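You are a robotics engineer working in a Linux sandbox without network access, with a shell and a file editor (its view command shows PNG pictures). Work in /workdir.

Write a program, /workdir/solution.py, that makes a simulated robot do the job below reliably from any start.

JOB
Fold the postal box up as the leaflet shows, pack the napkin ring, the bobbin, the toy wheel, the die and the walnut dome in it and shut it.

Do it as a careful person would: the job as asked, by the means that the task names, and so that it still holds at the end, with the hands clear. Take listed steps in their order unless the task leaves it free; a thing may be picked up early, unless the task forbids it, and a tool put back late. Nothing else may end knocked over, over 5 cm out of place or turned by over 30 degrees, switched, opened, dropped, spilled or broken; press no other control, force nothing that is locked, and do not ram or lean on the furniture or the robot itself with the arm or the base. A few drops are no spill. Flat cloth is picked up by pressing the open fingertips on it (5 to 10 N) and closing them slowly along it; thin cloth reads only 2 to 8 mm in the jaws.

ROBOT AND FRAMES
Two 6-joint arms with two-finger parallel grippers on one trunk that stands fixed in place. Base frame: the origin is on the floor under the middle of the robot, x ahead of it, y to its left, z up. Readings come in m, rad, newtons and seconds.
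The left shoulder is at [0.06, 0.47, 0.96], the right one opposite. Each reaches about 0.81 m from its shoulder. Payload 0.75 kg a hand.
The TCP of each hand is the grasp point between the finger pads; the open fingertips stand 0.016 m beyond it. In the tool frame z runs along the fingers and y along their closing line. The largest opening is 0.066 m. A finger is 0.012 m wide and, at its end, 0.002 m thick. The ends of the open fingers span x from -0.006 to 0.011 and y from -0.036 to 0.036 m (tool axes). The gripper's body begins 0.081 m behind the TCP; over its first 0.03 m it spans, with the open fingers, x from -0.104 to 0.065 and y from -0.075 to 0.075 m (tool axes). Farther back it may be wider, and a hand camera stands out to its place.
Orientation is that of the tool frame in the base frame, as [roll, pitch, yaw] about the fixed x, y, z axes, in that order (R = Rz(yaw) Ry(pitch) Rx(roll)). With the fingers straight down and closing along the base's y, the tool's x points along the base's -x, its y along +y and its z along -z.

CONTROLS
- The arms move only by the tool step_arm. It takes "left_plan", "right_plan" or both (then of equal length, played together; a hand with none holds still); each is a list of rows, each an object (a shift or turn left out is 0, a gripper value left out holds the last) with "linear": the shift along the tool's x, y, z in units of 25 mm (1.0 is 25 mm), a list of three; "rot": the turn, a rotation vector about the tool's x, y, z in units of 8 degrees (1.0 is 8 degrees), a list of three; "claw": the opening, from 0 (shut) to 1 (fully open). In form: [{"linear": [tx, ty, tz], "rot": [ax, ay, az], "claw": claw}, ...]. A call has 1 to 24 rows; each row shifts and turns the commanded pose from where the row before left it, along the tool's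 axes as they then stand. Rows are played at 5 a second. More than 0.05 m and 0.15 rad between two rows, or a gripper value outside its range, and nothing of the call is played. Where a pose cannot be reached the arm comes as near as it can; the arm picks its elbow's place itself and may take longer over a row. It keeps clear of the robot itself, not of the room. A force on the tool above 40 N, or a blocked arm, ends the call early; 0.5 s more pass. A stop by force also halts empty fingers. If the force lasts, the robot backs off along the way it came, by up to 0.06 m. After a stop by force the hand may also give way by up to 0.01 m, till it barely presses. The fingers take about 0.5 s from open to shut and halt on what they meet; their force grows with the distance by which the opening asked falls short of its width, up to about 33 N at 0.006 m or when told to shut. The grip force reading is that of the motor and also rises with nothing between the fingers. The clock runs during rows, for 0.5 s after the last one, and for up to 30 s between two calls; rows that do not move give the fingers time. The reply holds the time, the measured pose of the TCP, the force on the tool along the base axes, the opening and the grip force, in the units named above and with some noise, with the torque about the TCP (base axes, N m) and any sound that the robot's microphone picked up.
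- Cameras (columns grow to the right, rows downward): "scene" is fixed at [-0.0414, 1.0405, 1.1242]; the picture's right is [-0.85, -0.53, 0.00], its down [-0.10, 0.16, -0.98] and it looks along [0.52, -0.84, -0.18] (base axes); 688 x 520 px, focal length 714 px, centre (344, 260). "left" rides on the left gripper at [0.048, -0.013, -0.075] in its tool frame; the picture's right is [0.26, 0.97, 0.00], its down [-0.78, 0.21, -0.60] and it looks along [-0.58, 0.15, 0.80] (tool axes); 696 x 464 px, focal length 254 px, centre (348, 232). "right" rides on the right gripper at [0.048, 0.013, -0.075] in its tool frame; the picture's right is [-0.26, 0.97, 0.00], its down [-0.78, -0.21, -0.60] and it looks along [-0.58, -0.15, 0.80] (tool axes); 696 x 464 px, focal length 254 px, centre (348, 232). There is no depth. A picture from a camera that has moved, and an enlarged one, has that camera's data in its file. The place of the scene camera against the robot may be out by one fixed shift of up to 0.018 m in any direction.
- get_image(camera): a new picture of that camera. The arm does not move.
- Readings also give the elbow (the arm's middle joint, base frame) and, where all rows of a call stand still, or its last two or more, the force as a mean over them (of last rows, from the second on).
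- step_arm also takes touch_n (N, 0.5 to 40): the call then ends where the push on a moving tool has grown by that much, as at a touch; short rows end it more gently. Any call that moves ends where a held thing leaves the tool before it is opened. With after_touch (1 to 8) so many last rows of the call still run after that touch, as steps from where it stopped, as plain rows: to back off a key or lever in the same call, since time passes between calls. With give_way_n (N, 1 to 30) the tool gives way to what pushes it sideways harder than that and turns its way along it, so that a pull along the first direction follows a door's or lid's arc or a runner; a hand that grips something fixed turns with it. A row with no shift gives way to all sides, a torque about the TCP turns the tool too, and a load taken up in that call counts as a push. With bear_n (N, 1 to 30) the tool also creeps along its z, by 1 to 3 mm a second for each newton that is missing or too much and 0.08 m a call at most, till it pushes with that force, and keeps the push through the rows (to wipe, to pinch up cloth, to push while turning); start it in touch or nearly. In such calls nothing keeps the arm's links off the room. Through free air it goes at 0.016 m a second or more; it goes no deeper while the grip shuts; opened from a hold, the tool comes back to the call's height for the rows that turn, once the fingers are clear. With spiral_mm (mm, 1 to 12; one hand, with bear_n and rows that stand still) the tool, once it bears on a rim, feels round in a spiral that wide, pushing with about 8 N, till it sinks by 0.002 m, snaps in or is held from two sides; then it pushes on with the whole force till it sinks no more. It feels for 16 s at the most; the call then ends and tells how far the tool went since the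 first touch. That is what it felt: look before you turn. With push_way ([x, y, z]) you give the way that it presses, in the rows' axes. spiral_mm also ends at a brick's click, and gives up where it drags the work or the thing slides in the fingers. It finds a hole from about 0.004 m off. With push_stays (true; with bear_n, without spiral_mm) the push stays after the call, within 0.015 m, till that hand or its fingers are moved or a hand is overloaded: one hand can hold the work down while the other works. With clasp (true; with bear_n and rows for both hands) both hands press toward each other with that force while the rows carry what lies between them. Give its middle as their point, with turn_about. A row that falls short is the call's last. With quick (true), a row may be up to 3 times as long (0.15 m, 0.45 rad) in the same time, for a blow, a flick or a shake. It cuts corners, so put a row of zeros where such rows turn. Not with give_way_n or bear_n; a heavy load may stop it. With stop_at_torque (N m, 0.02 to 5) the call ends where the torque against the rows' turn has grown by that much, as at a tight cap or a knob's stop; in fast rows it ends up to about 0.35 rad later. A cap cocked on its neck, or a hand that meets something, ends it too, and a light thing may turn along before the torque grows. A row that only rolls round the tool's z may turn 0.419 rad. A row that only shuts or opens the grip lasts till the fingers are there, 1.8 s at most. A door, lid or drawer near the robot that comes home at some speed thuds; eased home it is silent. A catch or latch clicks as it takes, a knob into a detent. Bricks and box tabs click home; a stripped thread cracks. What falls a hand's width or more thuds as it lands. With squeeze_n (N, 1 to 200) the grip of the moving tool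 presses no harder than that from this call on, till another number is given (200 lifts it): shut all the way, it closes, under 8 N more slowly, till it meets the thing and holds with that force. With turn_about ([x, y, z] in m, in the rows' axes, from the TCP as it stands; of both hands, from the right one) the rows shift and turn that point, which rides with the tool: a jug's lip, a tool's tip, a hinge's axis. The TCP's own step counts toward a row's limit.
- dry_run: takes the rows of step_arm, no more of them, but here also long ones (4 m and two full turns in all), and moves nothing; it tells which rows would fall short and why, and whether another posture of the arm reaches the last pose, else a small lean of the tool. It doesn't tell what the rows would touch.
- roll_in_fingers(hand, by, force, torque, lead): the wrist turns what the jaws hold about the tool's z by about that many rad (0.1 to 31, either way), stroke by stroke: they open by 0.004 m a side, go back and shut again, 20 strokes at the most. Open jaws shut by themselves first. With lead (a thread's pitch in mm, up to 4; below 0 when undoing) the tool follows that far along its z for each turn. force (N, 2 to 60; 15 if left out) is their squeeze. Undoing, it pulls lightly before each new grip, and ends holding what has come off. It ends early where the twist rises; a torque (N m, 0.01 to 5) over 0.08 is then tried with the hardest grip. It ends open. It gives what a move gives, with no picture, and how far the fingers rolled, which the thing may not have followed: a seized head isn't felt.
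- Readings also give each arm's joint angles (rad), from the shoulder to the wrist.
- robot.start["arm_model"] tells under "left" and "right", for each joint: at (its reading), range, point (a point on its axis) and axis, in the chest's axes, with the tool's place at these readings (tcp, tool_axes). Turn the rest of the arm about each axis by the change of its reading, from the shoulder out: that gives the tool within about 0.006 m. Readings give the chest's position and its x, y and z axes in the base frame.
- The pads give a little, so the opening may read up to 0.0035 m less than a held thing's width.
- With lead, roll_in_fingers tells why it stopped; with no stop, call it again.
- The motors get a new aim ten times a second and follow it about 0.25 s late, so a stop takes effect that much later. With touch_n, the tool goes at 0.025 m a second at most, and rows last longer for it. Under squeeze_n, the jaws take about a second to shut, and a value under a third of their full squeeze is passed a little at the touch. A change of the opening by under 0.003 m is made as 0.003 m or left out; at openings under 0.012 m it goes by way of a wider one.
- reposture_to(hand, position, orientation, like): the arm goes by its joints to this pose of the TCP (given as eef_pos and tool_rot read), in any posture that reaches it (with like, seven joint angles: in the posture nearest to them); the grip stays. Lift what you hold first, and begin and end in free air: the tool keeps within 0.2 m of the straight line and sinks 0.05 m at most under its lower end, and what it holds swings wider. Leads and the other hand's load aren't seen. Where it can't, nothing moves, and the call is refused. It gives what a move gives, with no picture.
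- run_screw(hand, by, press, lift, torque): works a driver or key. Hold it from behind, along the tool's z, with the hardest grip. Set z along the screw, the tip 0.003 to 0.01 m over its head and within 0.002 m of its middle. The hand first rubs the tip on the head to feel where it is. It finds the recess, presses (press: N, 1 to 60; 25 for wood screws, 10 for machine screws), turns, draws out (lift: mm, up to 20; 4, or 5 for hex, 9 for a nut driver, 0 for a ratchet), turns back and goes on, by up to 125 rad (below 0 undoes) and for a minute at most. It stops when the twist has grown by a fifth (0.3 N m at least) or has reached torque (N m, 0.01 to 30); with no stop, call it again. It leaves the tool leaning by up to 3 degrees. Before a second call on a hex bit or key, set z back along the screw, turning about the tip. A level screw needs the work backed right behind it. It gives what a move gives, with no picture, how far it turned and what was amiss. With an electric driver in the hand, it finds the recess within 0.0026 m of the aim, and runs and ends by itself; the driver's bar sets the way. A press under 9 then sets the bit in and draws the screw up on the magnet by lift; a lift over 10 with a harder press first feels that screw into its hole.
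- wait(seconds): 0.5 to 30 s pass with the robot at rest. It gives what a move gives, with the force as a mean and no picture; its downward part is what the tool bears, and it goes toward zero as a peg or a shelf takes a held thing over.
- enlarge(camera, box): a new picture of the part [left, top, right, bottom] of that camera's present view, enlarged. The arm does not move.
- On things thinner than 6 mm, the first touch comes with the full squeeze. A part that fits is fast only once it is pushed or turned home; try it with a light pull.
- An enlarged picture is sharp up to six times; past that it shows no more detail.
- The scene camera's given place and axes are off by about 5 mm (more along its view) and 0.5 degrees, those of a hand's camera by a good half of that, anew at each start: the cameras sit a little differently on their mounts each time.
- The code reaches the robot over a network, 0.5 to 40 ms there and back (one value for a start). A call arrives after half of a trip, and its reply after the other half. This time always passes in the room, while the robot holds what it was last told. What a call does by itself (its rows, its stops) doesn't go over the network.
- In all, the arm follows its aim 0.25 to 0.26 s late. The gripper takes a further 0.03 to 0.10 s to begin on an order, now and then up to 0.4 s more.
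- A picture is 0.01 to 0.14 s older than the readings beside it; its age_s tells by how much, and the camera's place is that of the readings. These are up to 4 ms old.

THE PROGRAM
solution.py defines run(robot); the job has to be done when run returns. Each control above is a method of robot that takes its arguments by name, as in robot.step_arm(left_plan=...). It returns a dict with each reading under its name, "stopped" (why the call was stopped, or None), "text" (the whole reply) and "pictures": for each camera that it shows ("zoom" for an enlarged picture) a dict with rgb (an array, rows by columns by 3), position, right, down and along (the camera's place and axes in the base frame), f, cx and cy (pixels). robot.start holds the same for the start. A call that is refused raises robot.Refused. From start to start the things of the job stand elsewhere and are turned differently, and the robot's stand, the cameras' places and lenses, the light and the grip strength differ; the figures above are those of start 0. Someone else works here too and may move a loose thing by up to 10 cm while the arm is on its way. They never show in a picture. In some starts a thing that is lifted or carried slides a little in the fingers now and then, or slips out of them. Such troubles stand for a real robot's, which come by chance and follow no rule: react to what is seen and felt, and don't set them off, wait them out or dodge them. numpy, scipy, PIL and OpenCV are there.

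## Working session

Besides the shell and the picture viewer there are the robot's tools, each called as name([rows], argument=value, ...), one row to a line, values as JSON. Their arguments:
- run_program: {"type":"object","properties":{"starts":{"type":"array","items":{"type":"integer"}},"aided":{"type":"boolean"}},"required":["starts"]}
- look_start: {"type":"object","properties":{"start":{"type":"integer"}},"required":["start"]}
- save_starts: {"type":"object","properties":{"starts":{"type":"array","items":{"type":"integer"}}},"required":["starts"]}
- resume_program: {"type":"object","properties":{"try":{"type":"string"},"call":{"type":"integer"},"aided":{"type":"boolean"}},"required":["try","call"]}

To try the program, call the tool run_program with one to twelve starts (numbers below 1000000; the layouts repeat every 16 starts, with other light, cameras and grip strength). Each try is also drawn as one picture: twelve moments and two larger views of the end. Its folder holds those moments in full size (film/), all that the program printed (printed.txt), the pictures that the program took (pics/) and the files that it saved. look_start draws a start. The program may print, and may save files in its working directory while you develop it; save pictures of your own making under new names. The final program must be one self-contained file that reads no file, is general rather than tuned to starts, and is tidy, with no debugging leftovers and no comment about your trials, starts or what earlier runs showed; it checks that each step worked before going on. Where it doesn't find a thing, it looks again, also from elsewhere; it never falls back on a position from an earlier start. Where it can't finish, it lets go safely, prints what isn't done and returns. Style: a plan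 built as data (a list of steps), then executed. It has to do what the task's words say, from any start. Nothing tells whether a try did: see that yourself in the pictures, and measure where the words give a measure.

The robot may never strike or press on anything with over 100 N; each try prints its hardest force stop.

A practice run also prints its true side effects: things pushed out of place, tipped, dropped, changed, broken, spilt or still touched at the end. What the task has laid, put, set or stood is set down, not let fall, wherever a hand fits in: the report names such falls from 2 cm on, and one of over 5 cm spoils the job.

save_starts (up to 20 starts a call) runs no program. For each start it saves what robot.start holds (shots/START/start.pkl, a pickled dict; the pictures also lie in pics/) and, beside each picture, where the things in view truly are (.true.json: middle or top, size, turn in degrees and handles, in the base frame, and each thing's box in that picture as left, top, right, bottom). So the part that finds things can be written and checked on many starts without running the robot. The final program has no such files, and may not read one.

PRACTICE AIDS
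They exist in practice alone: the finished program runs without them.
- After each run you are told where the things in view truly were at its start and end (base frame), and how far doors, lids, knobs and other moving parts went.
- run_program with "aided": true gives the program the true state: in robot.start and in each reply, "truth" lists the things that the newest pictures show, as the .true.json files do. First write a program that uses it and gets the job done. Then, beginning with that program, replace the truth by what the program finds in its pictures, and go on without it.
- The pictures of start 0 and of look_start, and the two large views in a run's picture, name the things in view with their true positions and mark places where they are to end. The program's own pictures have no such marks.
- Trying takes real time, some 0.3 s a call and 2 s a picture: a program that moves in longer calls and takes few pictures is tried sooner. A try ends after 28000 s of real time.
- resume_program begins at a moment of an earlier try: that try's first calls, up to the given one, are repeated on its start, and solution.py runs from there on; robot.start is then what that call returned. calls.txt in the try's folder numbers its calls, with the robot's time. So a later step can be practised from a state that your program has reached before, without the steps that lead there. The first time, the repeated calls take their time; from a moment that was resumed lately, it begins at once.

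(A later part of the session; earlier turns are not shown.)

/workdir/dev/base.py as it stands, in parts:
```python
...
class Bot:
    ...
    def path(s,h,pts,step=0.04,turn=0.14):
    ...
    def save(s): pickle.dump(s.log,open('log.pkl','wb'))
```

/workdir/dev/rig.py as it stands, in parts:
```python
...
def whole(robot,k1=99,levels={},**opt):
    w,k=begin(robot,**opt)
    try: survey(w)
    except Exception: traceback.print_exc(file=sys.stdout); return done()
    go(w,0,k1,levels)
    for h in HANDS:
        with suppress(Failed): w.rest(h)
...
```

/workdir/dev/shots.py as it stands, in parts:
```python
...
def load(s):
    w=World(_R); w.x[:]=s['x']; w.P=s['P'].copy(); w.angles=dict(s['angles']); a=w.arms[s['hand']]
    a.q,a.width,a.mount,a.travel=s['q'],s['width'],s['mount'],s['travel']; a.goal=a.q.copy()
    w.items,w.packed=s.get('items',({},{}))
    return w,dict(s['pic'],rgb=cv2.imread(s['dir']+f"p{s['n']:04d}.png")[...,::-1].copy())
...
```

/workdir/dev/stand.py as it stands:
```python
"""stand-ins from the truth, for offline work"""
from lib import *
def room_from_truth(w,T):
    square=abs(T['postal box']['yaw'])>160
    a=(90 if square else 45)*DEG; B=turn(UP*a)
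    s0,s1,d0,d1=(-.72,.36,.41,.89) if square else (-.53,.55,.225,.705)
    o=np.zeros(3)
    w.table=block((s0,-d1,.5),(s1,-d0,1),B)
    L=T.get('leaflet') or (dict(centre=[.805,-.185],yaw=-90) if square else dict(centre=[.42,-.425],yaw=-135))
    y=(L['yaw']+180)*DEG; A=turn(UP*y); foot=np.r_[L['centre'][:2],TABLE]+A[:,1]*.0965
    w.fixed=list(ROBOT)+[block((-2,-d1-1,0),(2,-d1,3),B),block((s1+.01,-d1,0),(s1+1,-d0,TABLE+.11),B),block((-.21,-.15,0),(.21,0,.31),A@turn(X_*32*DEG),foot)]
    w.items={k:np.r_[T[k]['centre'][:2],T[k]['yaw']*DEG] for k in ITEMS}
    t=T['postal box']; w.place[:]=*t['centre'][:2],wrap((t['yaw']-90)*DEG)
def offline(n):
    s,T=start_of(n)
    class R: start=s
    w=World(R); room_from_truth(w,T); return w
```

```bash
cd /workdir; ls runs/123_start107/pics | grep png | tail -40 | tr '\n' ' '; echo; sed -n 935,965p runs/123_start107/calls.txt | cut -c1-260; cat dev/sol_whole.py | head -60; cat src/f_world.py | head -230
```

```text
770_right.png 792_right.png 795_right.png 811_right.png 816_left.png 823_right.png 836_right.png 843_left.png 856_right.png 861_left.png 871_left.png 876_right.png 882_right.png 887_right.png 892_left.png 898_left.png 904_left.png 909_right.png 916_right.png 921_right.png 926_right.png 932_right.png 937_right.png 943_right.png 952_right.png 954_right.png 957_right.png 960_right.png 963_right.png 966_right.png 969_right.png 972_right.png 975_right.png 978_right.png 982_right.png 985_right.png 988_right.png 991_right.png 994_right.png 997_right.png 
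935 1816.9 s get_image
936 1821.4 s step_arm
937 1825.8 s step_arm
938 1826.5 s step_arm
import sys; sys.path.insert(0,'/workdir/dev')
from rig import *
def run(robot): whole(robot,maxfails=14)


# ---------------------------------------------------------------- what the robot knows

LOCAL = np.r_[[0.7 * MM] * 3, [0.2 * DEG] * 3]                  # pose error that changes from place to place
ARM_ERRORS = np.r_[np.array([1.2, 0.6, 0.9, 3.5, 2, 3]) * DEG, [1 * MM] * 3, [2.5 * MM] * 3, LOCAL]
HANDS = ("left", "right")
SEARCHES = (0.04, 9), (0.14, 45), (0.3, 180)                    # how far round a place the box is searched: m, degrees
SIGHT = unit([-0.13, 0, 1])                                     # where a hand camera sees clear of the fingers
ITEMS = {"napkin ring": (42, 28), "bobbin": (34, 32), "toy wheel": (41, 20), "die": (30, 30),
         "walnut dome": (40, 28)}                               # width and height, mm


def arm_covariance(hand):
    """The covariance of an arm's errors. Its joints' offsets turn the hand far more than they shift it."""
    P, J = np.diag(ARM_ERRORS ** 2), forward(hand, np.array([0.7, 0.6, 1.4, 0, 1.1, 0.7]))[2][:3]
    shift = np.c_[J, np.zeros((3, 12))]
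    return P - P @ shift.T @ np.linalg.solve(shift @ P @ shift.T + np.eye(3) * (5 * MM) ** 2, shift @ P)


def box_frame(place):
    """Origin and axes of the box frame for a place (x, y, heading), or for many."""
    x, y, heading = np.moveaxis(np.asarray(place, float), -1, 0)
    c, s, zero = np.cos(heading), np.sin(heading), 0 * x
    B = np.stack([np.stack(row, -1) for row in ((c, -s, zero), (s, c, zero), (zero, zero, zero + 1))], -2)
    return np.stack([x, y, zero + TABLE + HALF], -1), B


def rest_pose(hand):
    return tool_at(np.r_[shoulder(hand)[:2] + (0.22, 0), 1.08], -UP, Y_, 0, OPEN)


def item_solid(name, at, floor=TABLE):
    width, height = np.array(ITEMS[name]) * MM
    radius = width / 2 * (1.35 if name == "die" else 1)
    return block((-radius, -radius, 0), (radius, radius, height), origin=np.r_[at[:2], floor], corner=radius)


def spreads(angles, free, spread):
    """How far each panel may be from where it is believed to be."""
    loose = {NAMES[k] for name in free for k in CARRIED[name]} | {name for name in angles if abs(angles[name]) > 4 * DEG}
    return np.array([spread if name in free else 4 if "ear" in name and PANELS[name]["parent"] in loose else
                     1.2 if name in loose else 0.4 for name in NAMES[1:]]) * DEG


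class World:
    """The arms, the box and the things round it; one filter follows the arms' errors and the box's place."""

    def __init__(self, robot):
        self.robot = robot
        self.x = np.zeros(39)
        self.P = block_diag(*map(arm_covariance, HANDS), np.zeros((3, 3)))
        self.arms = {hand: Arm(robot, hand, self.x[18 * k:18 * k + 18]) for k, hand in enumerate(HANDS)}
        self.arms["left"].other, self.arms["right"].other = self.arms["right"], self.arms["left"]
        self.angles = dict.fromkeys(NAMES[1:], 0.0)
        self.table = None                                       # the top as a solid
        self.fixed = list(ROBOT)                                # solids to keep clear of
        self.close = None                                       # the same without room to spare
        self.items = {}                                         # x, y and turn of each thing that lies on the table
        self.packed = {}                                        # the same of each that lies in the box, box frame
        self.casts = {}                                         # of each camera's pictures

    @property
    def place(self):
        return self.x[36:]

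    def to_base(self, pose):
        t, B = box_frame(self.place)
        return (t + B @ pose[0], B @ pose[1], *pose[2:])

    def to_box(self, pose):
        t, B = box_frame(self.place)
        return ((pose[0] - t) @ B, B.T @ pose[1], *pose[2:])

    def point_in_box(self, at):
        t, B = box_frame(self.place)
        return (at - t) @ B

    def boxed(self, at):
        """Whether a place of the table lies between the box's four walls."""
        return self.angles["front wall"] > 60 * DEG and np.abs(self.point_in_box(np.r_[at[:2], 0])[:2]).max() < 0.078

    def disturbed(self, shift=5 * MM, spin=2 * DEG):
        """The box may have moved by about so much."""
        self.P[36:, 36:] += np.diag([shift, shift, spin]) ** 2

    def record(self, name, at):
        """Record where a thing is, on the table or in the box."""
        self.items[name] = at
        if self.boxed(at):
            self.packed[name] = np.r_[self.point_in_box(self.items.pop(name) * [1, 1, 0])[:2], at[2] - self.place[2]]

    def contents(self):
        """Where the things in the box are in the base frame."""
        return {name: at @ box_frame(self.place)[1].T + self.place for name, at in self.packed.items()}

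    def camera(self, hand, pose=None):
        """Where a hand's camera is, or would be at a pose of the tool."""
        arm = self.arms[hand]
        p, R = pose[:2] if pose else arm.pose()
        return p + R @ arm.mount[0], R @ arm.mount[1]

    def picture(self, hand):
        """A new picture with its colour cast, which stays near that camera's usual one."""
        pic, casts = self.robot.get_image(camera=hand)["pictures"][hand], self.casts.setdefault(hand, [])
        casts.append(cast_of(pic))
        return {**pic, "cast": np.clip(casts[-1], np.median(casts) - 0.04, np.median(casts) + 0.04)}

    def fit(self, hand, view, angles, free=(), spread=8):
        """Fit the card's silhouette in a hand's picture. Gives the fit and what the filter needs to take it in."""
        arm, k = self.arms[hand], 18 * HANDS.index(hand)
        keep, arm.travel, near = np.exp(-arm.travel / 0.7), 0.0, slice(k + 12, k + 18)
        self.x[near] *= keep
        self.P[near] *= keep
        self.P[:, near] *= keep
        self.P[near, near] += np.diag(LOCAL ** 2) * (1 - keep ** 2)
        (p, R), (t, B), c = arm.pose(), box_frame(self.place), self.camera(hand)[0]
        H, lever = np.zeros((6, 39)), np.eye(6)
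        lever[:3, 3:] = -skew(c - p)
        H[:, k:k + 6], H[:, near] = lever @ forward(hand, arm.q)[2], lever
        H[:3, k + 6:k + 9], H[:3, k + 9:k + 12] = R, np.eye(3)
        H[0, 36] = H[1, 37] = H[5, 38] = -1
        H[:3, 38] = -cross(UP, c - t)
        H = np.vstack([B.T @ H[:3], B.T @ H[3:]])
        prior = np.diag(np.r_[np.zeros(6), spreads(angles, free, spread)] ** 2)
        prior[:6, :6] = S = H @ self.P @ H.T + np.diag([0.2 * MM] * 3 + [0.05 * DEG] * 3) ** 2
        fit = view.fit(*self.to_box(self.camera(hand)), angles, prior)
        return fit and dict(fit, gain=self.P @ H.T @ np.linalg.inv(S), prior=S)

    def take_in(self, fit):
        self.x += fit["gain"] @ fit["x"][:6]
        self.P -= fit["gain"] @ (fit["prior"] - fit["cov"][:6, :6]) @ fit["gain"].T
        self.angles = fit["angles"]

    # ---- moves in free air

    def obstacles(self, hand, but=None, arms=True, thick=4 * MM):
        """All solids that this arm has to keep clear of; with no thickness given to the card, the box is left out."""
        t, B = box_frame(self.place)
        solids = [(t + B @ c, B @ R, half, 0) for c, R, half, _ in panel_solids(self.angles, thick)]
        solids = self.fixed + (solids + [item_solid(*item) for item in self.contents().items()]) * (thick > 0)
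        solids += [item_solid(name, at) for name, at in self.items.items() if name != but]
        return solids + self.other_arm(hand) * arms

    def closely(self, work, *args):
        """Do something by the close outline of the leaflet and the benches, to get at a thing beside them."""
        wide, self.fixed = self.fixed, self.close
        try:
            return work(*args)
        finally:
            self.fixed = wide

    def other_arm(self, hand):
        other = self.arms[hand].other
        links = link_points(other.hand, other.q, *other.pose())
        return [block(at - 0.035, at + 0.035) for at in links] + hand_solids(*other.pose(), other.width)

    def crowded(self, hand, pose):
        """Whether the other arm is in the way of a hand that goes to this pose."""
        return distance(placed(BODY, *pose[:2]), self.other_arm(hand)).min() < 0.05

    def gaps(self, hand, p, R, opening):
        """How far the arm stays from everything at each of these tool poses."""
        solids = self.obstacles(hand)
        pts = np.concatenate([placed(BODY, p, R), fingers_at(p, R, opening)], -2)
        links = link_points(hand, np.nan_to_num(self.arms[hand].joints_for(p, R)), p, R)
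        return np.minimum(np.minimum(distance(pts, solids), pts[..., 2] - TABLE).min(-1),
                          distance(links, solids).min(-1) - 0.035)

    def travel(self, hand, pose):
        """Bring a hand to a pose (p, R, opening) of the base frame, over whatever stands between."""
        arm = self.arms[hand]
        start, end = arm.goal, arm.joints_for(*pose[:2])
        if np.isnan(end).any():
            raise Failed(f"out of the {hand} arm's reach")
        best = None
        for up in (0, 0.12, 0.25, 0.4, 0.6, 0.85):
            for back in (0, 0.35, 0.7)[:3 if up else 1]:
                lift = up * np.array([0, -1, back, 0, 0.3 * back, 0])
                corners = np.array([start, lifted(start, lift), lifted(end, lift), end])
                qs = np.vstack([np.linspace(a, b, int(np.abs(b - a).max() / 0.06) + 2)
                                for a, b in zip(corners, corners[1:])])
                p, R = (np.array(part) for part in zip(*map(arm.pose, qs)))
                gaps = self.gaps(hand, p, R, max(arm.width, pose[2]))
                ends = np.min([gaps[k] + 0.3 * np.linalg.norm(p - p[k], axis=1) + 0.015 * np.abs(qs - qs[k]).max(1)
                               for k in (0, -1)], 0)
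                short = (np.minimum(ends - 3 * MM, 35 * MM) - gaps).max()
                if best is None or short < best[0] - 2 * MM:
                    best = short, gaps.min() - min(gaps[0], gaps[-1], 0), corners[1:]
            if best[0] <= 0:
                break
        if best[1] < -2 * MM:
            raise Failed(f"the {hand} arm has no free way")
        arm.swing(best[2], pose[2])

    def passage(self, hand, name, start, end, lowest, slack=0.0):
        """Poses that carry a thing between two holds, round the raised lid and no higher than need be, to a least height."""
        arm, solids = self.arms[hand], self.obstacles(hand, name, arms=False)
        (p0, R0), (p1, R1), ups = start, end, np.array([15, 30, 46, 62]) * MM
        spin = wrap(np.arctan2(*(R1 @ R0.T)[1::-1, 0]))
        tip0, tip1, ts = p0 + R0 @ TIP, p1 + R1 @ TIP, np.linspace(0, 1, 25)[:, None]
        side, best = cross(UP, unit(tip1 - tip0 + 1e-6)), (-9, None)
        for bulge, whole in product((0, 0.06, -0.06, 0.12, -0.12, 0.2, -0.2), (0, -np.sign(spin))):
            tips = tip0 + (tip1 - tip0) * ts + side * bulge * np.sin(np.pi * ts)
            R = box_frame(ts * UP * (spin + 2 * np.pi * whole))[1] @ R0
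            p = tips - R @ TIP + ups[:, None, None] * UP
            load = tips * [1, 1, 0] + (TABLE + ups[:, None, None] + 0.034) * UP
            gaps = np.min([distance(placed(BODY, p, R), solids).min(2) - 0.012, distance(load, solids) - 0.034,
                           distance(fingers_at(p, R, ITEMS[name][0] * MM), solids).min(2) - 0.005], 0)
            k = np.minimum(gaps, 0.005).argmax(0)
            k[-1] = max(k[-1], np.searchsorted(ups, lowest))
            k = np.max([np.pad(k, 2, "edge")[n:n + len(k)] for n in range(5)], 0), np.arange(len(k))
            q = arm.joints_for(p[k], R)
            if joint_margin(q, joint_margin(q[:1]) < 0.1) > -0.05 - 5 * slack and np.abs(q[-1] - arm.joints_for(p[k][-1], R1)).max() < 0.1:
                score = min(gaps[k].min(), 0.004) - 0.01 * abs(bulge) - 0.002 * abs(whole)
                best = max(best, (score, list(zip(p[k], R))), key=lambda option: option[0])
            if best[0] > 0.003:
                break
        return best[1] if best[0] > -0.012 - slack else None

    def rest(self, hand):
        """Draw an arm back over the robot's deck."""
        if np.linalg.norm(self.arms[hand].pose()[0] - rest_pose(hand)[0]) > 0.03 and not self.arms[hand].load:
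            self.travel(hand, rest_pose(hand))

    def vantages(self, hand, target, reach, tilts, lowest=0.0):
        """Tool poses from which a hand's camera sees a point from so far, with how far the joints have to go."""
        arm = self.arms[hand]
        sights = [leaning(tilt * DEG, level(side * DEG)) for tilt in tilts for side in range(0, 360, 30 if tilt else 360)]
        clear = axes(SIGHT, arm.mount[1][:, 0]).T
```

```bash
cd /workdir; cat dev/rig.py; ls dev; sed -n 660,686p runs/123_start110/calls.txt | tr '\n' ';'; grep -n get_image runs/123_start110/calls.txt | tail -25 | tr '\n' ';'; sed -n 230,330p src/f_world.py
```

```text
from lib import *
import lib, traceback
from stand import room_from_truth
class Counted:
    """counts the robot's calls so that a try can be resumed at a mark"""
    def __init__(s,robot,n=0): s.r=robot; s.n=n; s.start=robot.start; s.Refused=robot.Refused; s.truth={}; s.clock=0
    def __getattr__(s,k):
        if k.startswith('_'): raise AttributeError(k)
        def call(**o):
            s.n+=1; r=getattr(s.r,k)(**o); s.clock=r.get('clock',s.clock)
            if r.get('pictures'): s.truth={t['name']:t for t in r.get('truth',[])}; TRUE.update(s.truth)
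            for l in r['text'].split('\n'):
                if re.search('(?i)sound|microphone|click|thud|crack',l): print('   SOUND',s.n,l[:100])
            if k=='step_arm' and 'w' in OPT:
                h='left' if 'left_plan' in o else 'right'; a=OPT['w'].arms[h]
                LOG.append(dict(n=s.n,h=h,aim=inverse(h,*a.command),goal=a.goal.copy(),sense=a.sense.copy(),bias=a.bias.copy(),trim=a.trim.copy(),boost=a.boost,rows=len(o[h+'_plan']),r={k:v for k,v in r.items() if k.startswith(h) or k in('stopped','clock')},by=sys._getframe(3).f_code.co_name))
            for key in r:
                if 'out of reach' in key: print('   CLIP',s.n,r[key][:100])
            if r.get('stopped'): print('   STOP',s.n,r['stopped'][:120])
            return r
        return call
LOG=[]; LAST={}; SHOTS=[]; TRUE={}; OPT=dict(level=1,sync=True,scene=False)
def tell(w):
    d={k[11:]:round(t['now']) for k,t in w.robot.truth.items() if 'now' in t}
    for k,t in w.robot.truth.items():
        if k=='postal box': d['box']=(*t['centre'][:2],(t['yaw']-90)%360,t['tilt'])
        if k in ITEMS: d[k]=(*t['centre'],t['tilt'])
    def differs(a,b): return a!=b if np.isscalar(a) or np.isscalar(b) else (np.abs(np.subtract(a,b))>([.0025,.0025,1.5 if a[2]>1 else .002,1.5])).any()
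    ch={k:v for k,v in d.items() if differs(LAST.get(k,0),v)}; LAST.update(ch)
    if ch: print('   T',w.robot.n,str(ch).replace("'",''))
_picture=World.picture
def picture(w,hand):
    pic=_picture(w,hand); n=w.robot.n
    cv2.imwrite(f'p{n:04d}.png',pic['rgb'][...,::-1])
    if hand=='scene': tell(w); return pic
    a=w.arms[hand]
    SHOTS.append(dict(n=n,hand=hand,pic={k:v for k,v in pic.items() if k!='rgb'},cam=w.camera(hand),x=w.x.copy(),P=w.P.copy(),angles=dict(w.angles),q=a.q.copy(),width=a.width,mount=a.mount,travel=a.travel,truth=dict(TRUE),shown=list(w.robot.truth),tag=sys._getframe(1).f_code.co_name,step=OPT.get('step'),items=pickle.loads(pickle.dumps((w.items,w.packed)))))
    tell(w); return pic
World.picture=picture
def true_angles(w): return {**w.angles,**{k[11:]:t['now']*DEG for k,t in TRUE.items() if 'now' in t and k[11:] in PANELS}}
def true_place(): t=TRUE['postal box']; return np.r_[t['centre'][:2],wrap((t['yaw']-90)*DEG)]
def scene_shot(w):
    pic=OPT['scenepic']; c,R=stated_camera(pic); t,B=box_frame(w.place)
    px,d=project(pic,c,R,t+B@(-.04,0,.06)); h=pic['f']*.17/d
    box=[int(max(0,px[0]-h*1.3)),int(max(0,px[1]-h)),int(min(688,px[0]+h*1.3)),int(min(520,px[1]+h))]
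    z=w.robot.enlarge(camera='scene',box=box)['pictures']['zoom']; cv2.imwrite(f's{w.robot.n:04d}.png',z['rgb'][...,::-1]); tell(w)
def note(w,arm,tag,level=1):
    if w is None: print('     ',tag,arm.force.round()); return
    t=[(w.point_in_box(arm.tip(f))/MM).round(1) for f in (1,-1)]; g=arm.pose(arm.goal); p=arm.pose()
    B=box_frame(w.place)[1]
    print(f'  {w.robot.n} {tag}: {arm.hand[0]} tips {t[0]} {t[1]} lag {((g[0]-p[0])@B/MM).round(1)} F {(arm.force@B).round()} w {arm.width/MM:.1f}/{arm.opening/MM:.1f} sq {arm.squeeze:.0f}'.replace('  ',' ').replace('  ',' '))
    if level>1 and OPT['level']>1:
        if OPT['scene']: scene_shot(w)
        else: w.picture(arm.hand)
def report(w,route):
    B=w.table[1]; f=lambda pl:f'{(pl[:2]@B[:2,:2]*[1,-1]).round(3)} {pl[2]/DEG:.0f}'
    pl,ways,ch,_,c=route[0]; way=ways[ch[0]]; way.hand=HANDS[ch[1]]
    print(f'  route from {f(w.place)} ->',f(pl) if (pl!=w.place).any() else 'here',way.hand,f'cost {way.cost:.2f} score {1.3-c**(1/3):.2f}',{k:v for k,v in way.__dict__.items() if k in('most','flip','tilt','grip','top','figures')},(way.jaws.flip,way.jaws.lean) if hasattr(way,'jaws') else '')
def seen(w,hand,fit,free):
    if SHOTS: SHOTS[-1]['free']=list(free)
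    if fit is None: print(f'  {w.robot.n} look: no fit'); return
    ta=true_angles(w); x=w.x+fit['gain']@fit['x'][:6]; e=x[36:]-true_place() if TRUE else np.zeros(3)
    print(f"  {w.robot.n} look {hand[0]} n {fit['count']} good {fit['good']:.2f}{'' if fit['sound'] else ' UNSOUND'} dx {(fit['x'][:3]/MM).round(1)} err {(e[:2]/MM).round(1)} {wrap(e[2])/DEG:.1f}",{k:(round(fit['angles'][k]/DEG),round(ta[k]/DEG) if 'postal box '+k in w.robot.truth else None) for k in free} or '')
def measure(w,hand,free,doubt,searches):
    view=View(w.picture(hand)); print(f'  doubt {doubt:.1f}',end=''); return w.match(hand,view,free,searches=searches)
def note_room(found,angle,before,behind,ends,score,at,heading): print(f'  room angle {angle/DEG:.1f} before {before:.3f} behind {behind:.3f} ends {np.round(ends,2)} leaflet {score:.2f} {at.round(3)} {heading/DEG:.0f}')
def item_error(w,name,at): return ((at[:2]-TRUE[name]['centre'][:2]-(w.place-true_place())[:2])/MM).round(1) if name in TRUE else ''
def note_items(w,fits): print('  items',' '.join(f'{k[:3]} {c:.1f} {s:.2f} {item_error(w,k,at)}' for k,(c,s,at) in fits.items()))
def note_spot(w,name,score,at,costs):
    if SHOTS: SHOTS[-1]['name']=name
    print(f'  {w.robot.n} spot {name} {score:.2f} moved {((at-w.items[name])[:2]/MM).round(1)} err {item_error(w,name,at)}',{k[:3]:round(float(v),1) for k,v in costs.items()})
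def note_packed(w,gone):
    print(f'  {w.robot.n} packed', list(w.packed), 'GONE' if gone else '', list(gone))
lib.note_packed=note_packed
_stock=take_stock
def counted_stock(w,step):
    OPT['fails']=OPT.get('fails',0)+1
    if OPT['fails']>OPT.get('maxfails',2): raise SystemExit
    _stock(w,step)
def note_trouble(w,e):
    if not isinstance(e,(Failed,w.robot.Refused)): print('BUG'); traceback.print_exc(file=sys.stdout,limit=-3,chain=False)
lib.note_trouble=note_trouble; lib.take_stock=counted_stock; lib.note_room=note_room; lib.note_items=note_items; lib.note_spot=note_spot
lib.note=note; lib.report=report; lib.seen=seen; lib.measure=measure
def state(w,k):
    d={k:v for k,v in w.__dict__.items() if k not in('robot','arms')}
    return pickle.dumps((d,{h:{k:v for k,v in a.__dict__.items() if k not in('robot','errors','view','other')} for h,a in w.arms.items()},LAST,TRUE,k))
def mark(w,k,extra=''):
    open(f'mark{w.robot.n}.pkl','wb').write(state(w,k)); print('MARK',w.robot.n,f'{w.robot.clock:.0f}s {time.time()-OPT["t0"]:.0f}s  [{k}]',extra); done()
def begin(robot,run=None,call=0,**opt):
    sys.stdout=open('out.txt','w',buffering=1); OPT.update(opt,t0=time.time())
    w=World(Counted(robot,call)); k=0; OPT['w']=w
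    if run:
        d,arms,last,true,k=pickle.load(open(glob.glob(f'/workdir/runs/{run}*/mark{call}.pkl')[0],'rb'))
        w.x[:]=d.pop('x'); w.__dict__.update(d); LAST.update(last); TRUE.update(true)
        for h,a in w.arms.items():
            a.__dict__.update(arms[h])
            if 'doubt' not in arms[h]: a.bias=np.zeros(6); a.doubt[:6,:6]*=2
        pics=pickle.load(open(glob.glob(f'/workdir/runs/{run}*/pics.pkl')[0],'rb')); w.close=w.close or closer(w)
    else: pics=robot.start['pictures']; TRUE.update({t['name']:t for t in robot.start.get('truth',[])})
    pickle.dump(pics,open('pics.pkl','wb')); OPT['scenepic']=pics['scene']
    for h,a in w.arms.items(): a.view=View(pics[h]); a.view.hidden=grown(finger_mask(a.view,a,OPEN),12)
    return w,k
def truth_survey(w):
    pics=w.robot.start['pictures']
    for h,a in w.arms.items(): a.mount,g=fit_mount(pics[h],h,a.width); print(h,g)
    room_from_truth(w,TRUE); w.disturbed(.005,.02); w.rest('left'); w.inspect('right'); w.rest('right'); w.inspect('left')
def go(w,k0,k1=99,levels={},plan=None):
    plan=plan or make_plan(); P=Planner(w)
    try:
        for k in range(k0,min(k1,len(plan))):
            OPT['step']=k; OPT['level']=levels.get(k,1); mark(w,k,plan[k].what); carry_out(w,P,plan[k:])
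        mark(w,k+1,'end')
    except (Exception,SystemExit): traceback.print_exc(file=sys.stdout,limit=-3,chain=False)
    finally: done()
def whole(robot,k1=99,levels={},**opt):
    w,k=begin(robot,**opt)
    try: survey(w)
    except Exception: traceback.print_exc(file=sys.stdout); return done()
    go(w,0,k1,levels)
    for h in HANDS:
        with suppress(Failed): w.rest(h)
def done(): pickle.dump(SHOTS,open('shots.pkl','wb')); pickle.dump(LOG,open('log.pkl','wb'))
__pycache__
at.py
att.py
base.py
build.py
cal1.pkl
cal1.py
cal2.py
cal3.py
card.py
cover.py
dry.py
dryall.sh
ed.py
ends.py
env1.py
exp.py
fake.py
fing1.py
fl.py
gap.py
geo1.py
geo2.py
geo3.py
hard.py
id.py
id2.py
id3.py
jl.py
jl2.py
lagfit.py
lagkf.py
lg.py
lib.py
mont.py
mount.py
nook.py
o.sh
off.py
ov.sh
plot.py
prim.py
prim2.py
prim3.py
prim4.py
prim5.py
prim6.py
prim7.py
prim8.py
pry.py
recal.py
reg.py
reg2.py
rig.py
s.sh
sc2.py
selfcol.py
shots.py
show.sh
sol_whole.py
st.sh
stand.py
tr.sh
true_poses.npy
views.py
vis.py
660 1298.7 s step_arm;661 1299.4 s step_arm;662 1300.8 s step_arm;663 1301.7 s step_arm;664 1302.7 s step_arm;665 1303.6 s step_arm;666 1304.9 s step_arm;667 1306.1 s step_arm;668 1308.2 s step_arm;669 1312.9 s step_arm;670 1313.8 s step_arm;671 1313.9 s get_image;672 1319.0 s step_arm;673 1320.0 s step_arm;674 1320.0 s get_image;675 1322.6 s step_arm;676 1323.5 s step_arm;677 1324.9 s step_arm;678 1325.6 s step_arm;679 1326.8 s step_arm;680 1327.5 s step_arm;681 1328.2 s step_arm;682 1329.6 s step_arm;683 1330.5 s step_arm;684 1331.5 s step_arm;685 1332.4 s step_arm;686 1333.9 s step_arm;561:561 1121.9 s get_image;587:587 1156.2 s get_image;602:602 1179.5 s get_image;606:606 1194.0 s get_image;617:617 1209.3 s get_image;621:621 1218.5 s get_image;625:625 1229.4 s get_image;629:629 1243.2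 s get_image;648:648 1277.0 s get_image;651:651 1283.0 s get_image;654:654 1291.2 s get_image;671:671 1313.9 s get_image;674:674 1320.0 s get_image;690:690 1341.6 s get_image;692:692 1346.6 s get_image;708:708 1368.6 s get_image;710:710 1373.4 s get_image;726:726 1395.2 s get_image;729:729 1401.9 s get_image;745:745 1422.8 s get_image;747:747 1426.9 s get_image;763:763 1448.2 s get_image;765:765 1453.2 s get_image;781:781 1474.3 s get_image;783:783 1477.6 s get_image;        clear = axes(SIGHT, arm.mount[1][:, 0]).T
        R = np.array([axes(sight, level(yaw * DEG)) @ clear for sight in sights for yaw in range(0, 360, 20)])
        p = target - reach * R @ SIGHT - R @ arm.mount[0]
        q = arm.joints_for(p, R)
        far = (np.abs(q - arm.goal) * [1, 1, 1, 0.5, 0.5, 0.5]).max(1)
        i = np.flatnonzero((joint_margin(q[:, None]) > 0.08) & (p[:, 2] > lowest))
        i = i[self.gaps(hand, p[i], R[i], OPEN) > 0.025] if len(i) else i
        return [((p[k], R[k], OPEN), far[k]) for k in i[np.argsort(far[i])]]

    # ---- looking at the box

    def explain(self, hand, view, free, spread):
        """The better of two fits: from the believed angles, and from those that cover most of the card."""
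        fit = self.fit(hand, view, self.angles, free, spread)
        if free and (spread > 5 or not (fit and fit["sound"])):
            camera = (fit["c"], fit["R"]) if fit and fit["sound"] else self.to_box(self.camera(hand))
            angles = view.scan(*camera, fit["angles"] if fit and fit["sound"] else self.angles, list(free))
            other = self.fit(hand, view, angles, free, 8)
            if other and (not fit or (other["sound"], other["cover"] - 150) > (fit["sound"], fit["cover"])
                          or other["cover"] > 1.12 * fit["cover"] + 300):
                return other
        return fit

    def match(self, hand, view, free=(), spread=8, searches=SEARCHES[:2]):
        """Take in what a picture shows of the box, searching for it if need be. Tells whether it was made out."""
        fit, kept = self.explain(hand, view, free, spread), (self.place.copy(), self.P.copy())
        for span, swing in searches:
            if fit and fit["sound"]:
                break
            score, place = search_box(view, *self.camera(hand), self.angles, kept[0], span, swing)
            if score > 0.25:
                self.place[:] = place
                self.disturbed(12 * MM, 4 * DEG)
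                fit = self.explain(hand, view, free, spread)
                if not (fit and fit["sound"] and fit["count"] > 70):
                    fit, self.place[:], self.P = None, kept[0], kept[1].copy()
        seen(self, hand, fit, free)
        if fit and fit["sound"]:
            self.take_in(fit)
        return bool(fit and fit["sound"])

    def look(self, hand, free=(), held=()):
        """Check and refine the box's place from where the hand is; held are the bodies in its fingers."""
        view, was = View(self.picture(hand)), self.place.copy()
        view.hide(grown(view.drawn(*self.camera(hand), held), 10))
        if not self.match(hand, view, free, 3):
            card, ground = view.cover(*self.to_box(self.camera(hand)), self.angles)
            if ground > 0.2 * card + 1000:
                raise Moved("the box is not where it was")
        if np.linalg.norm((self.place - was) * [1, 1, 0.15]) > 0.022:
            raise Moved("the box has moved")

    def viewpoints(self, hand, free):
        """Poses to see the box from, first those that tell most about its place and these panels' angles."""
        arm, options, (t, B) = self.arms[hand], [], box_frame(self.place)
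        sprung = {**self.angles, "back wall": 45 * DEG, "lid": 25 * DEG}         # a lid that has not stayed shut
        states = [self.angles] + [sprung] * ("lid" in free and bool(self.packed))
        watched = np.isin(EDGE_PANEL, CARRIED[free[-1]] if free else range(8))
        pts = np.vstack([edge_points(angles, watched)[0] for angles in states])
        screens = [((c - t) @ B, B.T @ R, *size) for c, R, *size in self.fixed + self.other_arm(hand)]
        sweep = [block((-0.3, -0.08, 0), (0.1, 0.08, 0.22), B, t)] * ("lid" in free)
        for reach in (0.24, 0.32):
            near = self.vantages(hand, t + B @ pts.mean(0) * 0.8, reach, (0, 18, 36, 52), TABLE + 0.11)
            near = [(pose, far) for pose, far in near if distance(fingers_at(*pose), sweep).min() > 0][:130]
            for pose, far in near[:10] + near[10::3]:
                camera = self.to_box(self.camera(hand, pose))
                options.append((sum(arm.view.doubt(*camera, angles, free, screens) for angles in states) + 0.8 * far, pose))
        return sorted(options, key=lambda option: option[0])

    def inspect(self, hand, free=()):
        """Measure the box's place and these panels' angles, from elsewhere and with the other hand if need be."""
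        tried = []
        for attempt, hand in enumerate([hand, hand, self.arms[hand].other.hand, hand]):
            kept = self.place.copy()
            if attempt:
                self.rest(self.arms[hand].other.hand)
            if attempt == 3:
                self.rest(hand)
                self.search_scene()
            options = [option for option in self.viewpoints(hand, free)
                       if all(np.linalg.norm(option[1][0] - at) > 0.1 for at in tried[-2:] * (attempt < 3))]
            if options:
                self.travel(hand, options[0][1])
                tried.append(options[0][1][0])
                believed = self.angles                          # a view chosen for quite other angles is not trusted
                if measure(self, hand, free, options[0][0], SEARCHES[:2 + (attempt > 1)]) and (
                        attempt or all(abs(self.angles[name] - believed[name]) < 20 * DEG for name in free)):
                    return
        self.place[:] = kept
        raise Failed("the box can't be made out")

    def search_scene(self, *earlier):
        """Find the box anew with the scene camera, or in an earlier picture that shows more of it."""
        score, place = max((search_box(View(pic), *stated_camera(pic), self.angles, self.place, 0.9, 180)
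                            for pic in (self.picture("scene"), *earlier)), key=lambda found: found[0])
        if score > 0.2:
            self.place[:] = place
        self.disturbed(40 * MM, 8 * DEG)
```

```bash
cd /workdir; python - <<'E'
from PIL import Image, ImageDraw
import glob
n=[943,952,954,957]
ims=[Image.open(f'runs/123_start107/pics/{k}_right.png').convert('RGB') for k in n]
W,H=ims[0].size
m=Image.new('RGB',(W*2,H*2))
for i,im in enumerate(ims):
    ImageDraw.Draw(im).text((5,5),str(n[i]),fill='red'); m.paste(im,((i%2)*W,(i//2)*H))
m.save('/tmp/m107.png')
E
```

```text
(no output)
```

View /tmp/m107.png

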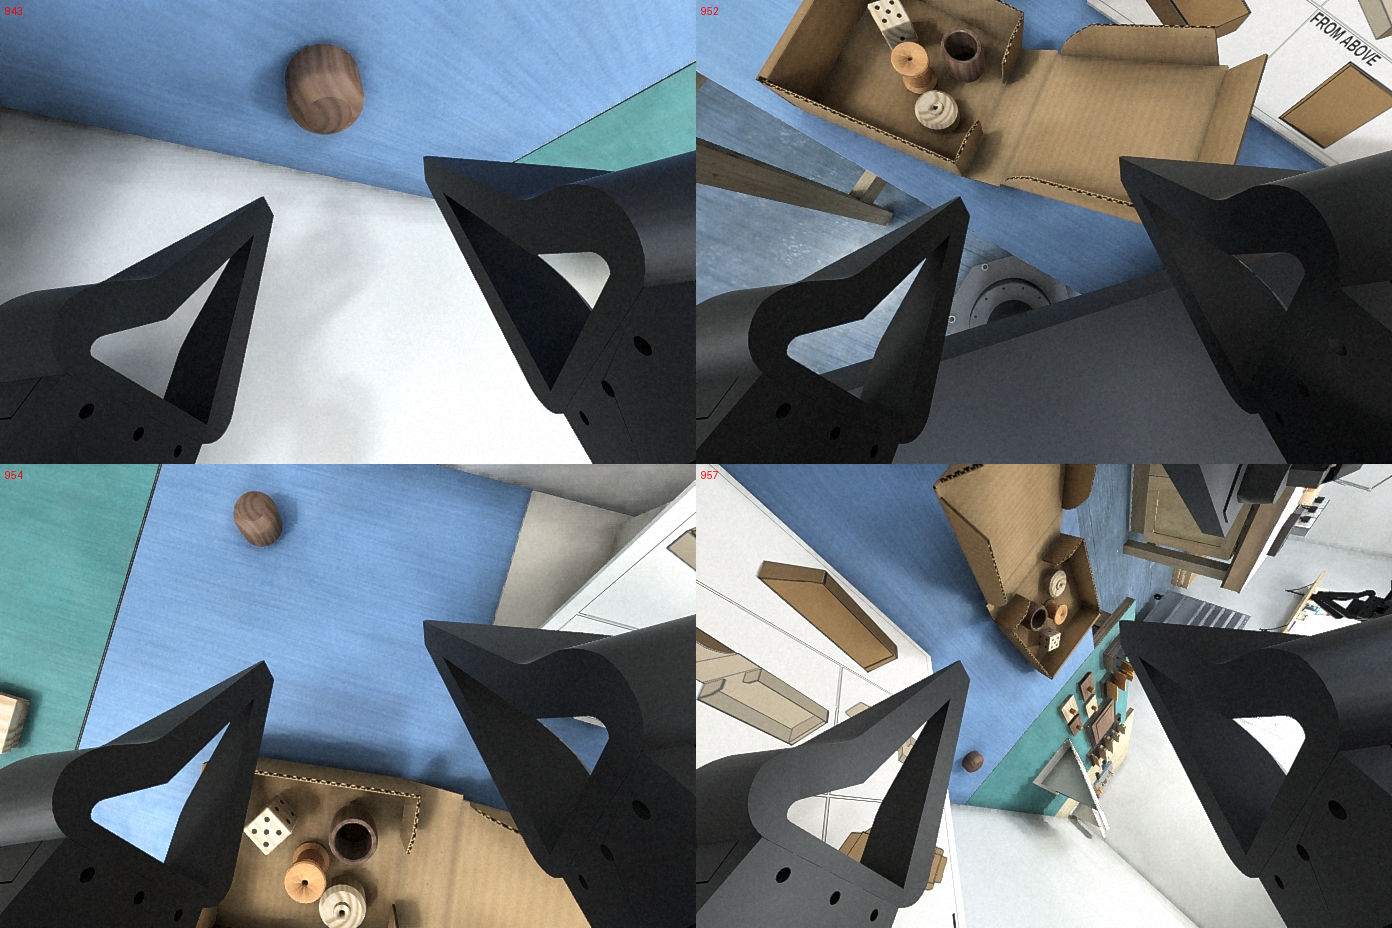

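```bash
cd /workdir; cat dev/off.py; cat src/k_items.py; python - <<'E'
import json,numpy as np
for n,px in ((943,(324,88)),(954,(258,54)),(957,(277,297))):
    j=json.load(open(f'runs/123_start107/pics/{n}_right.json'))
    if n==943: print(j.keys())
    g=lambda k:np.array(j[k])
    d=g('along')+g('right')*(px[0]-j['cx'])/j['f']+g('down')*(px[1]-j['cy'])/j['f']
    c=g('position'); print(n,c.round(3),(c+d*(0.756-c[2])/d[2]).round(3))
E
ls runs | grep -E "start(14|30|46|62|78|94)$" | tail
```

```text
"""a world from a mark of a run, offline"""
import sys; sys.path.insert(0,'/workdir/dev')
from stand import *
import lib
def from_mark(run,call,shot=None):
    d,arms,last,true,k=pickle.load(open(glob.glob(f'/workdir/runs/{run}*/mark{call}.pkl')[0],'rb'))
    w=offline(0)
    w.x[:]=d.pop('x'); w.__dict__.update(d)
    for h,a in w.arms.items(): a.__dict__.update(arms[h])
    if shot: at_shot(w,run,shot)
    return w,k
def at_shot(w,run,n):
    s=[s for s in pickle.load(open(glob.glob(f'/workdir/runs/{run}*/shots.pkl')[0],'rb')) if s['n']>=n][0]
    w.x[:]=s['x']; w.angles=dict(s['angles']); w.items,w.packed=s['items']


# ---------------------------------------------------------------- carrying the things

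GRIPS = {"napkin ring": (15, 7), "bobbin": (28, 10), "toy wheel": (12, 5), "die": (17, 7),
         "walnut dome": (10, 3)}                                # height of the hold and the tips' way past it, mm
LEANS = (0, 12, -12, 24, -24, 34, -34, 42, -42, 49, -49, 56, -56)
YAWS = np.arange(0, 360, 15) * DEG


def holding(name, at, lean, yaws, floor=TABLE):
    """Tool poses that hold a thing standing at a place, closing along each of the yaws."""
    R = box_frame(np.outer(yaws, UP))[1] @ axes(-UP, X_) @ turn(Y_ * lean * DEG)
    height, past = np.array(GRIPS[name]) * MM
    return np.asarray(at)[..., None, :2] @ np.eye(2, 3) + UP * (floor + height) + R @ (UP * past - TIP), R


def hovering(p, R):
    """Where the tool waits over a hold, with the thing in its camera's sight."""
    return p + UP * 0.04 - R[..., 2] * 0.025


def hold_scores(world, hand, name, at, lean, yaws, opening, floor=TABLE, card=True):
    """How well a hand can hold a thing at a place, at each yaw, with nothing else between its fingers; 1 is ample."""
    p, R = holding(name, at, lean, yaws, floor)
    p, R = np.stack([p, hovering(p, R)], 1), np.stack([R, R], 1)
    q = world.arms[hand].joints_for(p, R)
    score = np.minimum(np.maximum(joint_margin(q) / 0.12, joint_margin(q, True) / 2), 1.3)
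    i = np.flatnonzero(score > 0)
    if len(i):
        solids = world.obstacles(hand, but=name, arms=False, thick=HALF * card)
        gaps = [distance(placed(BODY, p[i], R[i]), solids) / 0.02, distance(fingers_at(p[i], R[i], opening), solids) / 0.006,
                (distance(link_points(hand, q[i], p[i], R[i]), solids) - 0.035) / 0.02,
                (placed(CORNERS, p[i], R[i])[..., 2] - TABLE) / 0.02,
                distance(placed(TIP + np.outer(np.linspace(-0.5, 0.5, 33), Y_ * opening), p[i], R[i]), solids) / 0.004]
        score[i] = np.min([score[i], *(gap.min((1, 2)) for gap in gaps)], 0)
    return score * (1 - (lean / 72) ** 2)


def pick_yaws(world, name):
    """The ways in which the fingers may close on a thing, and how good each is. They set a die square by themselves."""
    if name != "die":
        return YAWS, 1
    askew = np.tile([0, 8, -8, 16, -16, 24, -24], 4)
    return world.items[name][2] + (np.repeat(range(0, 360, 90), 7) + askew) * DEG, 1 - (askew / 29) ** 2


def picks(world, name, card=True):
    """The scores and yaws of each hand and lean that can pick a thing up."""
    found, (yaws, merit) = {}, pick_yaws(world, name)
    for hand, lean in product(HANDS, LEANS):
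        opening = min(OPEN, ITEMS[name][0] * MM + 0.022)
        score = hold_scores(world, hand, name, world.items[name], lean, yaws, opening, card=card) * merit
        if score.max() > 0:
            found[hand, lean] = score, yaws
    return found


def transport(world, name, options, to, floor=TABLE):
    """The best (score, hand, lean, yaw at the thing, yaw at the place) to bring a thing to a place."""
    best = (0, None)
    for (hand, lean), (first, yaws) in options.items():
        if first.max() > best[0]:
            second = hold_scores(world, hand, name, to, lean, YAWS, ITEMS[name][0] * MM + 0.008, floor)
            arm = world.arms[hand]
            (pa, Ra), (pb, Rb) = holding(name, world.items[name], lean, yaws), holding(name, to, lean, YAWS)
            qa, qb = np.nan_to_num(arm.joints_for(pa, Ra)), np.nan_to_num(arm.joints_for(pb, Rb))
            far = 0.1 * np.abs(qa[:, None] - qb).max(2) + 0.02 * np.abs(qa - arm.goal).max(1)[:, None]
            score = np.minimum(first[:, None], second) / (1 + far)
            for i, j in zip(*np.unravel_index(np.argsort(-score, None)[:4], score.shape)):
                if score[i, j] > best[0] and world.passage(hand, name, (pa[i], Ra[i]), (pb[j], Rb[j]), 0.05 * (floor > TABLE)):
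                    best = score[i, j], hand, lean, yaws[i], YAWS[j]
    return best if best[1] else None


def set_down(world, arm, hold, sure=False):
    """Lower what a hand carries, open the fingers as far as there is room, and go up. Unless sure, feel for things under it."""
    name, (p, R) = arm.load[0], hold
    arm.move([raised(hold, 12 * MM)], free=True)
    arm.move([raised(hold, -MM)], step=3 * MM)
    arm.insist((*raised(hold, -MM), arm.opening), 0, np.zeros(3), within=4 * MM)
    if arm.pose()[0][2] > p[2] + 10 * MM and not sure:
        raise Failed(f"something is under the {name}")
    arm.load, solids = None, world.obstacles(arm.hand, name, arms=False, thick=HALF)
    roomy = [by for by in (0.02, 0.014) if distance(fingers_at(*arm.pose(), arm.width + by), solids).min() > 3 * MM]
    world.record(name, np.r_[(arm.tip() - R[:, 2] * GRIPS[name][1] * MM)[:2], np.arctan2(R[1, 1], R[0, 1])])
    arm.grip(min(OPEN, arm.width + max(roomy, default=0.009)), squeeze_n=200)
    arm.move([raised(hold, 0.035), (hovering(p, R), R)], step=10 * MM)
    note(world, arm, "left " + name, 2)


def put_back(world, arm):
    """Take what a hand carries back the way it came, or failing that, set it down where it is."""
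    (hold, *way), (p, R) = arm.load[2], arm.pose()
    k = np.argmin([np.linalg.norm((at - p)[:2]) + 0.03 * np.linalg.norm(turn_of(axes_at.T @ R)) for at, axes_at in way])
    try:
        arm.move([(np.r_[p[:2], way[k][0][2]], R)], step=8 * MM, rest=0)
        arm.move(way[k::-2] + way[:1], step=25 * MM, spin=8 * DEG, free=True)
    except Failed:
        hold = np.r_[arm.pose()[0][:2], hold[0][2]], arm.pose()[1]
    if arm.load:
        set_down(world, arm, hold, sure=True)


def carry(world, name, to, slot=None):
    """Bring a thing to a place on the table, or to a slot in the box. Gives the hand that did it."""
    width, floor = ITEMS[name][0] * MM, TABLE + 2 * HALF * (slot is not None)
    choice = transport(world, name, picks(world, name), to, floor)
    if choice is None:
        raise Failed(f"no hand can bring the {name} there")
    _, hand, lean, yaw, last_yaw = choice
    arm, was = world.arms[hand], world.items[name].copy()

    def hold_at(at, yaw, level_of=TABLE):
        return tuple(part[0] for part in holding(name, at, lean, [yaw], level_of))

    world.rest(arm.other.hand)
    p, R = hold_at(was, yaw)
    world.travel(hand, (hovering(p, R), R, OPEN))
    spot(world, hand, name)
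    at = world.items[name]
    if name == "die":
        askew, most = wrap(4 * (at[2] - yaw)) / 4, max(abs(wrap(4 * (was[2] - yaw))) / 4, 16 * DEG)
        yaw += askew - np.clip(askew, -most, most)
    hold = hold_at(at, yaw)
    way = world.passage(hand, name, hold, hold_at(to, last_yaw), 0.05 * (slot is not None), 6 * MM)
    if np.linalg.norm((at - was)[:2]) > 15 * MM or not way:
        raise Moved(f"the {name} has moved")
    arm.move([(*raised(hold, 0.03), min(OPEN, width + 0.022))], free=True)
    arm.move([hold], free=True)
    arm.grip(0, squeeze_n=18)
    note(world, arm, "took " + name, 2)
    if not width - 14 * MM < arm.width < width + 2 * MM:
        raise Failed(f"the {name} is not in the fingers")
    high = arm.pose()[0][2] - hold[0][2]
    way = [raised(pose, high) for pose in (hold, *way)]
    arm.load = name, arm.width, way
    try:
        arm.move(way[1:2], step=8 * MM, rest=0)
        arm.move(way[3::2], step=25 * MM, spin=8 * DEG, free=True)
        if slot is not None:
            heading, up = world.place[2], arm.tip()[2] - TABLE - GRIPS[name][0] * MM
            world.look(hand, held=[body + UP * up for body in item_bodies(name, arm.tip())])
            to, last_yaw = world.to_base((np.r_[slot, 0], np.eye(3)))[0], last_yaw + world.place[2] - heading
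        set_down(world, arm, hold_at(to, last_yaw, floor + high))
    except Failed:
        if name in world.items and not arm.load:                # it has slipped out here
            world.items[name] = np.r_[arm.tip()[:2], 0]
        raise
    return hand


class Pack:
    """Set a thing down in the box. The things stand like the five on a die, so the fingers fit between them."""

    tries = 8
    panels = ["back wall", "lid"]
    SLOTS = {"napkin ring": (-38, -34), "bobbin": (-3, 0), "toy wheel": (-38, 34), "die": (32, -34), "walnut dome": (32, 34)}

    def __init__(self, name):
        self.name, self.what, self.slot = name, f"pack the {name}", np.array(self.SLOTS[name]) * MM
        self.known, self.relays = {}, list(product(HANDS, HANDS))   # which hand may leave the thing for which
        self.barred = []                                        # places of box and thing with no way between them

    def done(self, world):
        return self.name in world.packed

    def result(self, angles):
        return angles

    def ways(self, angles):
        before = list(self.SLOTS.items())[:list(ITEMS).index(self.name)]
        walls, ways = panel_solids(angles, 2.5 * MM), []
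        others = walls + [item_solid(name, np.array(slot) * MM, HALF) for name, slot in before]
        for lean in LEANS:
            for pose in zip(*holding(self.name, self.slot, lean, YAWS[::2], HALF), [(ITEMS[self.name][0] + 8) * MM] * 12):
                ways.append(Way([raised(pose, 0.06), pose], (lean / 70) ** 2, [(*self.slot, 0)], lean=lean))
        return [way for way in ways if way.room(walls) > 6 * MM and way.room((), others) > MM]

    def fetching(self, world, angles, places):
        """For each hand and lean, how well the thing can be picked up with the box at each place."""
        (t, B), walls, scores = box_frame(places), panel_solids(angles, HALF), {}
        near = np.flatnonzero(np.linalg.norm(places[:, :2] - world.items[self.name][:2], axis=1) < 0.47)
        for key, (score, yaws) in picks(world, self.name, card=False).items():
            best = np.argsort(-score)[:8]
            p, R = holding(self.name, world.items[self.name], key[1], yaws[best])
            pts = np.concatenate([placed(CORNERS, p, R), fingers_at(p, R, OPEN)[:, FINGER_CORNERS]], 1)
            gaps = distance((pts[:, None] - t[near, None]) @ B[near], walls).min(2)
            scores[key] = np.full(len(places), score.max())
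            scores[key][near] = np.minimum(score[best, None], gaps / 0.02 - 0.3).max(0)
        return scores

    def scores(self, world, ways, angles, places):
        """How well the thing can be packed with the box at each place: in one go, or by taking it anew on the way."""
        def put():
            return {(hand, lean): np.max([fitness(way, hand, places, world, world.fixed) for way in ways if way.lean == lean], 0)
                    for hand in HANDS for lean in {way.lean for way in ways}}

        puts = remembered(self.known, (places,), put)
        takes = remembered(self.known, (places, *world.items.values()), lambda: self.fetching(world, angles, places))
        none = [np.full(len(places), -1.0)]
        anew = [0.6 * np.minimum(np.max([takes[key] for key in takes if key[0] == first] + none, 0),
                                 np.max([puts[key] for key in puts if key[0] == second and abs(key[1]) < 30] + none, 0))
                for first, second in self.relays]
        score = np.max([np.minimum(takes[key], puts[key]) for key in takes if key in puts] + anew + none, 0)
        for place, at in self.barred:
            score[np.linalg.norm(places[:, :2] - place, axis=1) + np.linalg.norm(world.items[self.name][:2] - at) < 0.05] = -1
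        return score

    def do(self, world, way, planner):
        others = [at[:2] for at in world.packed.values()] + [(1, 1)]
        slots = np.array([self.SLOTS[self.name], *self.SLOTS.values(), *product(range(-50, 41, 5), range(-45, 46, 5))]) * MM
        slot = slots[np.minimum(cKDTree(others).query(slots)[0], 0.044).argmax()]
        to = world.to_base((np.r_[slot, 0], np.eye(3)))[0]
        least = 0.5 if any(step is self for step, _ in planner.failed) else ENOUGH / 2
        if (transport(world, self.name, picks(world, self.name), to, TABLE + 2 * HALF) or [0])[0] < least:
            if not (planner.bring_nearer(self.name, to) or world.closely(planner.bring_nearer, self.name, to)):
                self.relays = [(hand, hand) for hand in HANDS] * (len(self.relays) > 2)
                self.barred.append((world.place[:2].copy(), world.items[self.name][:2]))
        check_contents(world, carry(world, self.name, to, slot))
dict_keys(['position', 'right', 'down', 'along', 'f', 'cx', 'cy', 'age_s'])
943 [ 0.581 -0.177  0.864] [ 0.672 -0.19   0.756]
954 [ 0.548 -0.11   0.977] [ 0.725 -0.107  0.756]
957 [ 0.357 -0.366  1.014] [ 0.738 -0.117  0.756]
061_start14
062_start14
103_start14
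104_start14
105_start30
115_start46
116_start62
120_start78
121_start78
121_start94
```

```bash
cd /workdir; cat > solution.py <<'E'
import sys; sys.path.insert(0,'/workdir/dev')
from rig import *
def run(robot): whole(robot,k1=17,levels={15:2},maxfails=14)
E
cat dev/lib.py
```

```text
import sys,pickle,glob,json,time
for f in sorted(glob.glob('/workdir/src/[a-y]_*.py')): exec(compile(open(f).read(),f,'exec'))
np.set_printoptions(linewidth=200,suppress=True)
def start_of(n):
    s=pickle.load(open(f'/workdir/shots/{n}/start.pkl','rb')); T={}
    for f in glob.glob(f'/workdir/shots/{n}/pics/*.true.json'):
        for t in json.load(open(f))['things']: T[t['name']]=t
    return s,T

def closer(w):
    f=list(w.fixed); c,R,half,_=f[-1]; foot=c-R@[0,-.075,.155]; Rz=R@turn(-X_*32*DEG)
    f[-1:]=[block((-.195,-.012,0),(.195,0,.31),R,foot),block((-.21,-.19,0),(.21,0,.006),Rz,foot),block((-.15,-.15,0),(.15,0,.31),R,foot)]
    ends=f[4:6]; del f[4:6]
    for c,B,half,_ in ends:
        s=np.sign((c-w.table[0])@B[:,0])
        f.append((c+B[:,0]*s*.05,B,half,0)); f.append((c+B[:,0]*s*.02-UP*.06,B,half,0))
    return f
```

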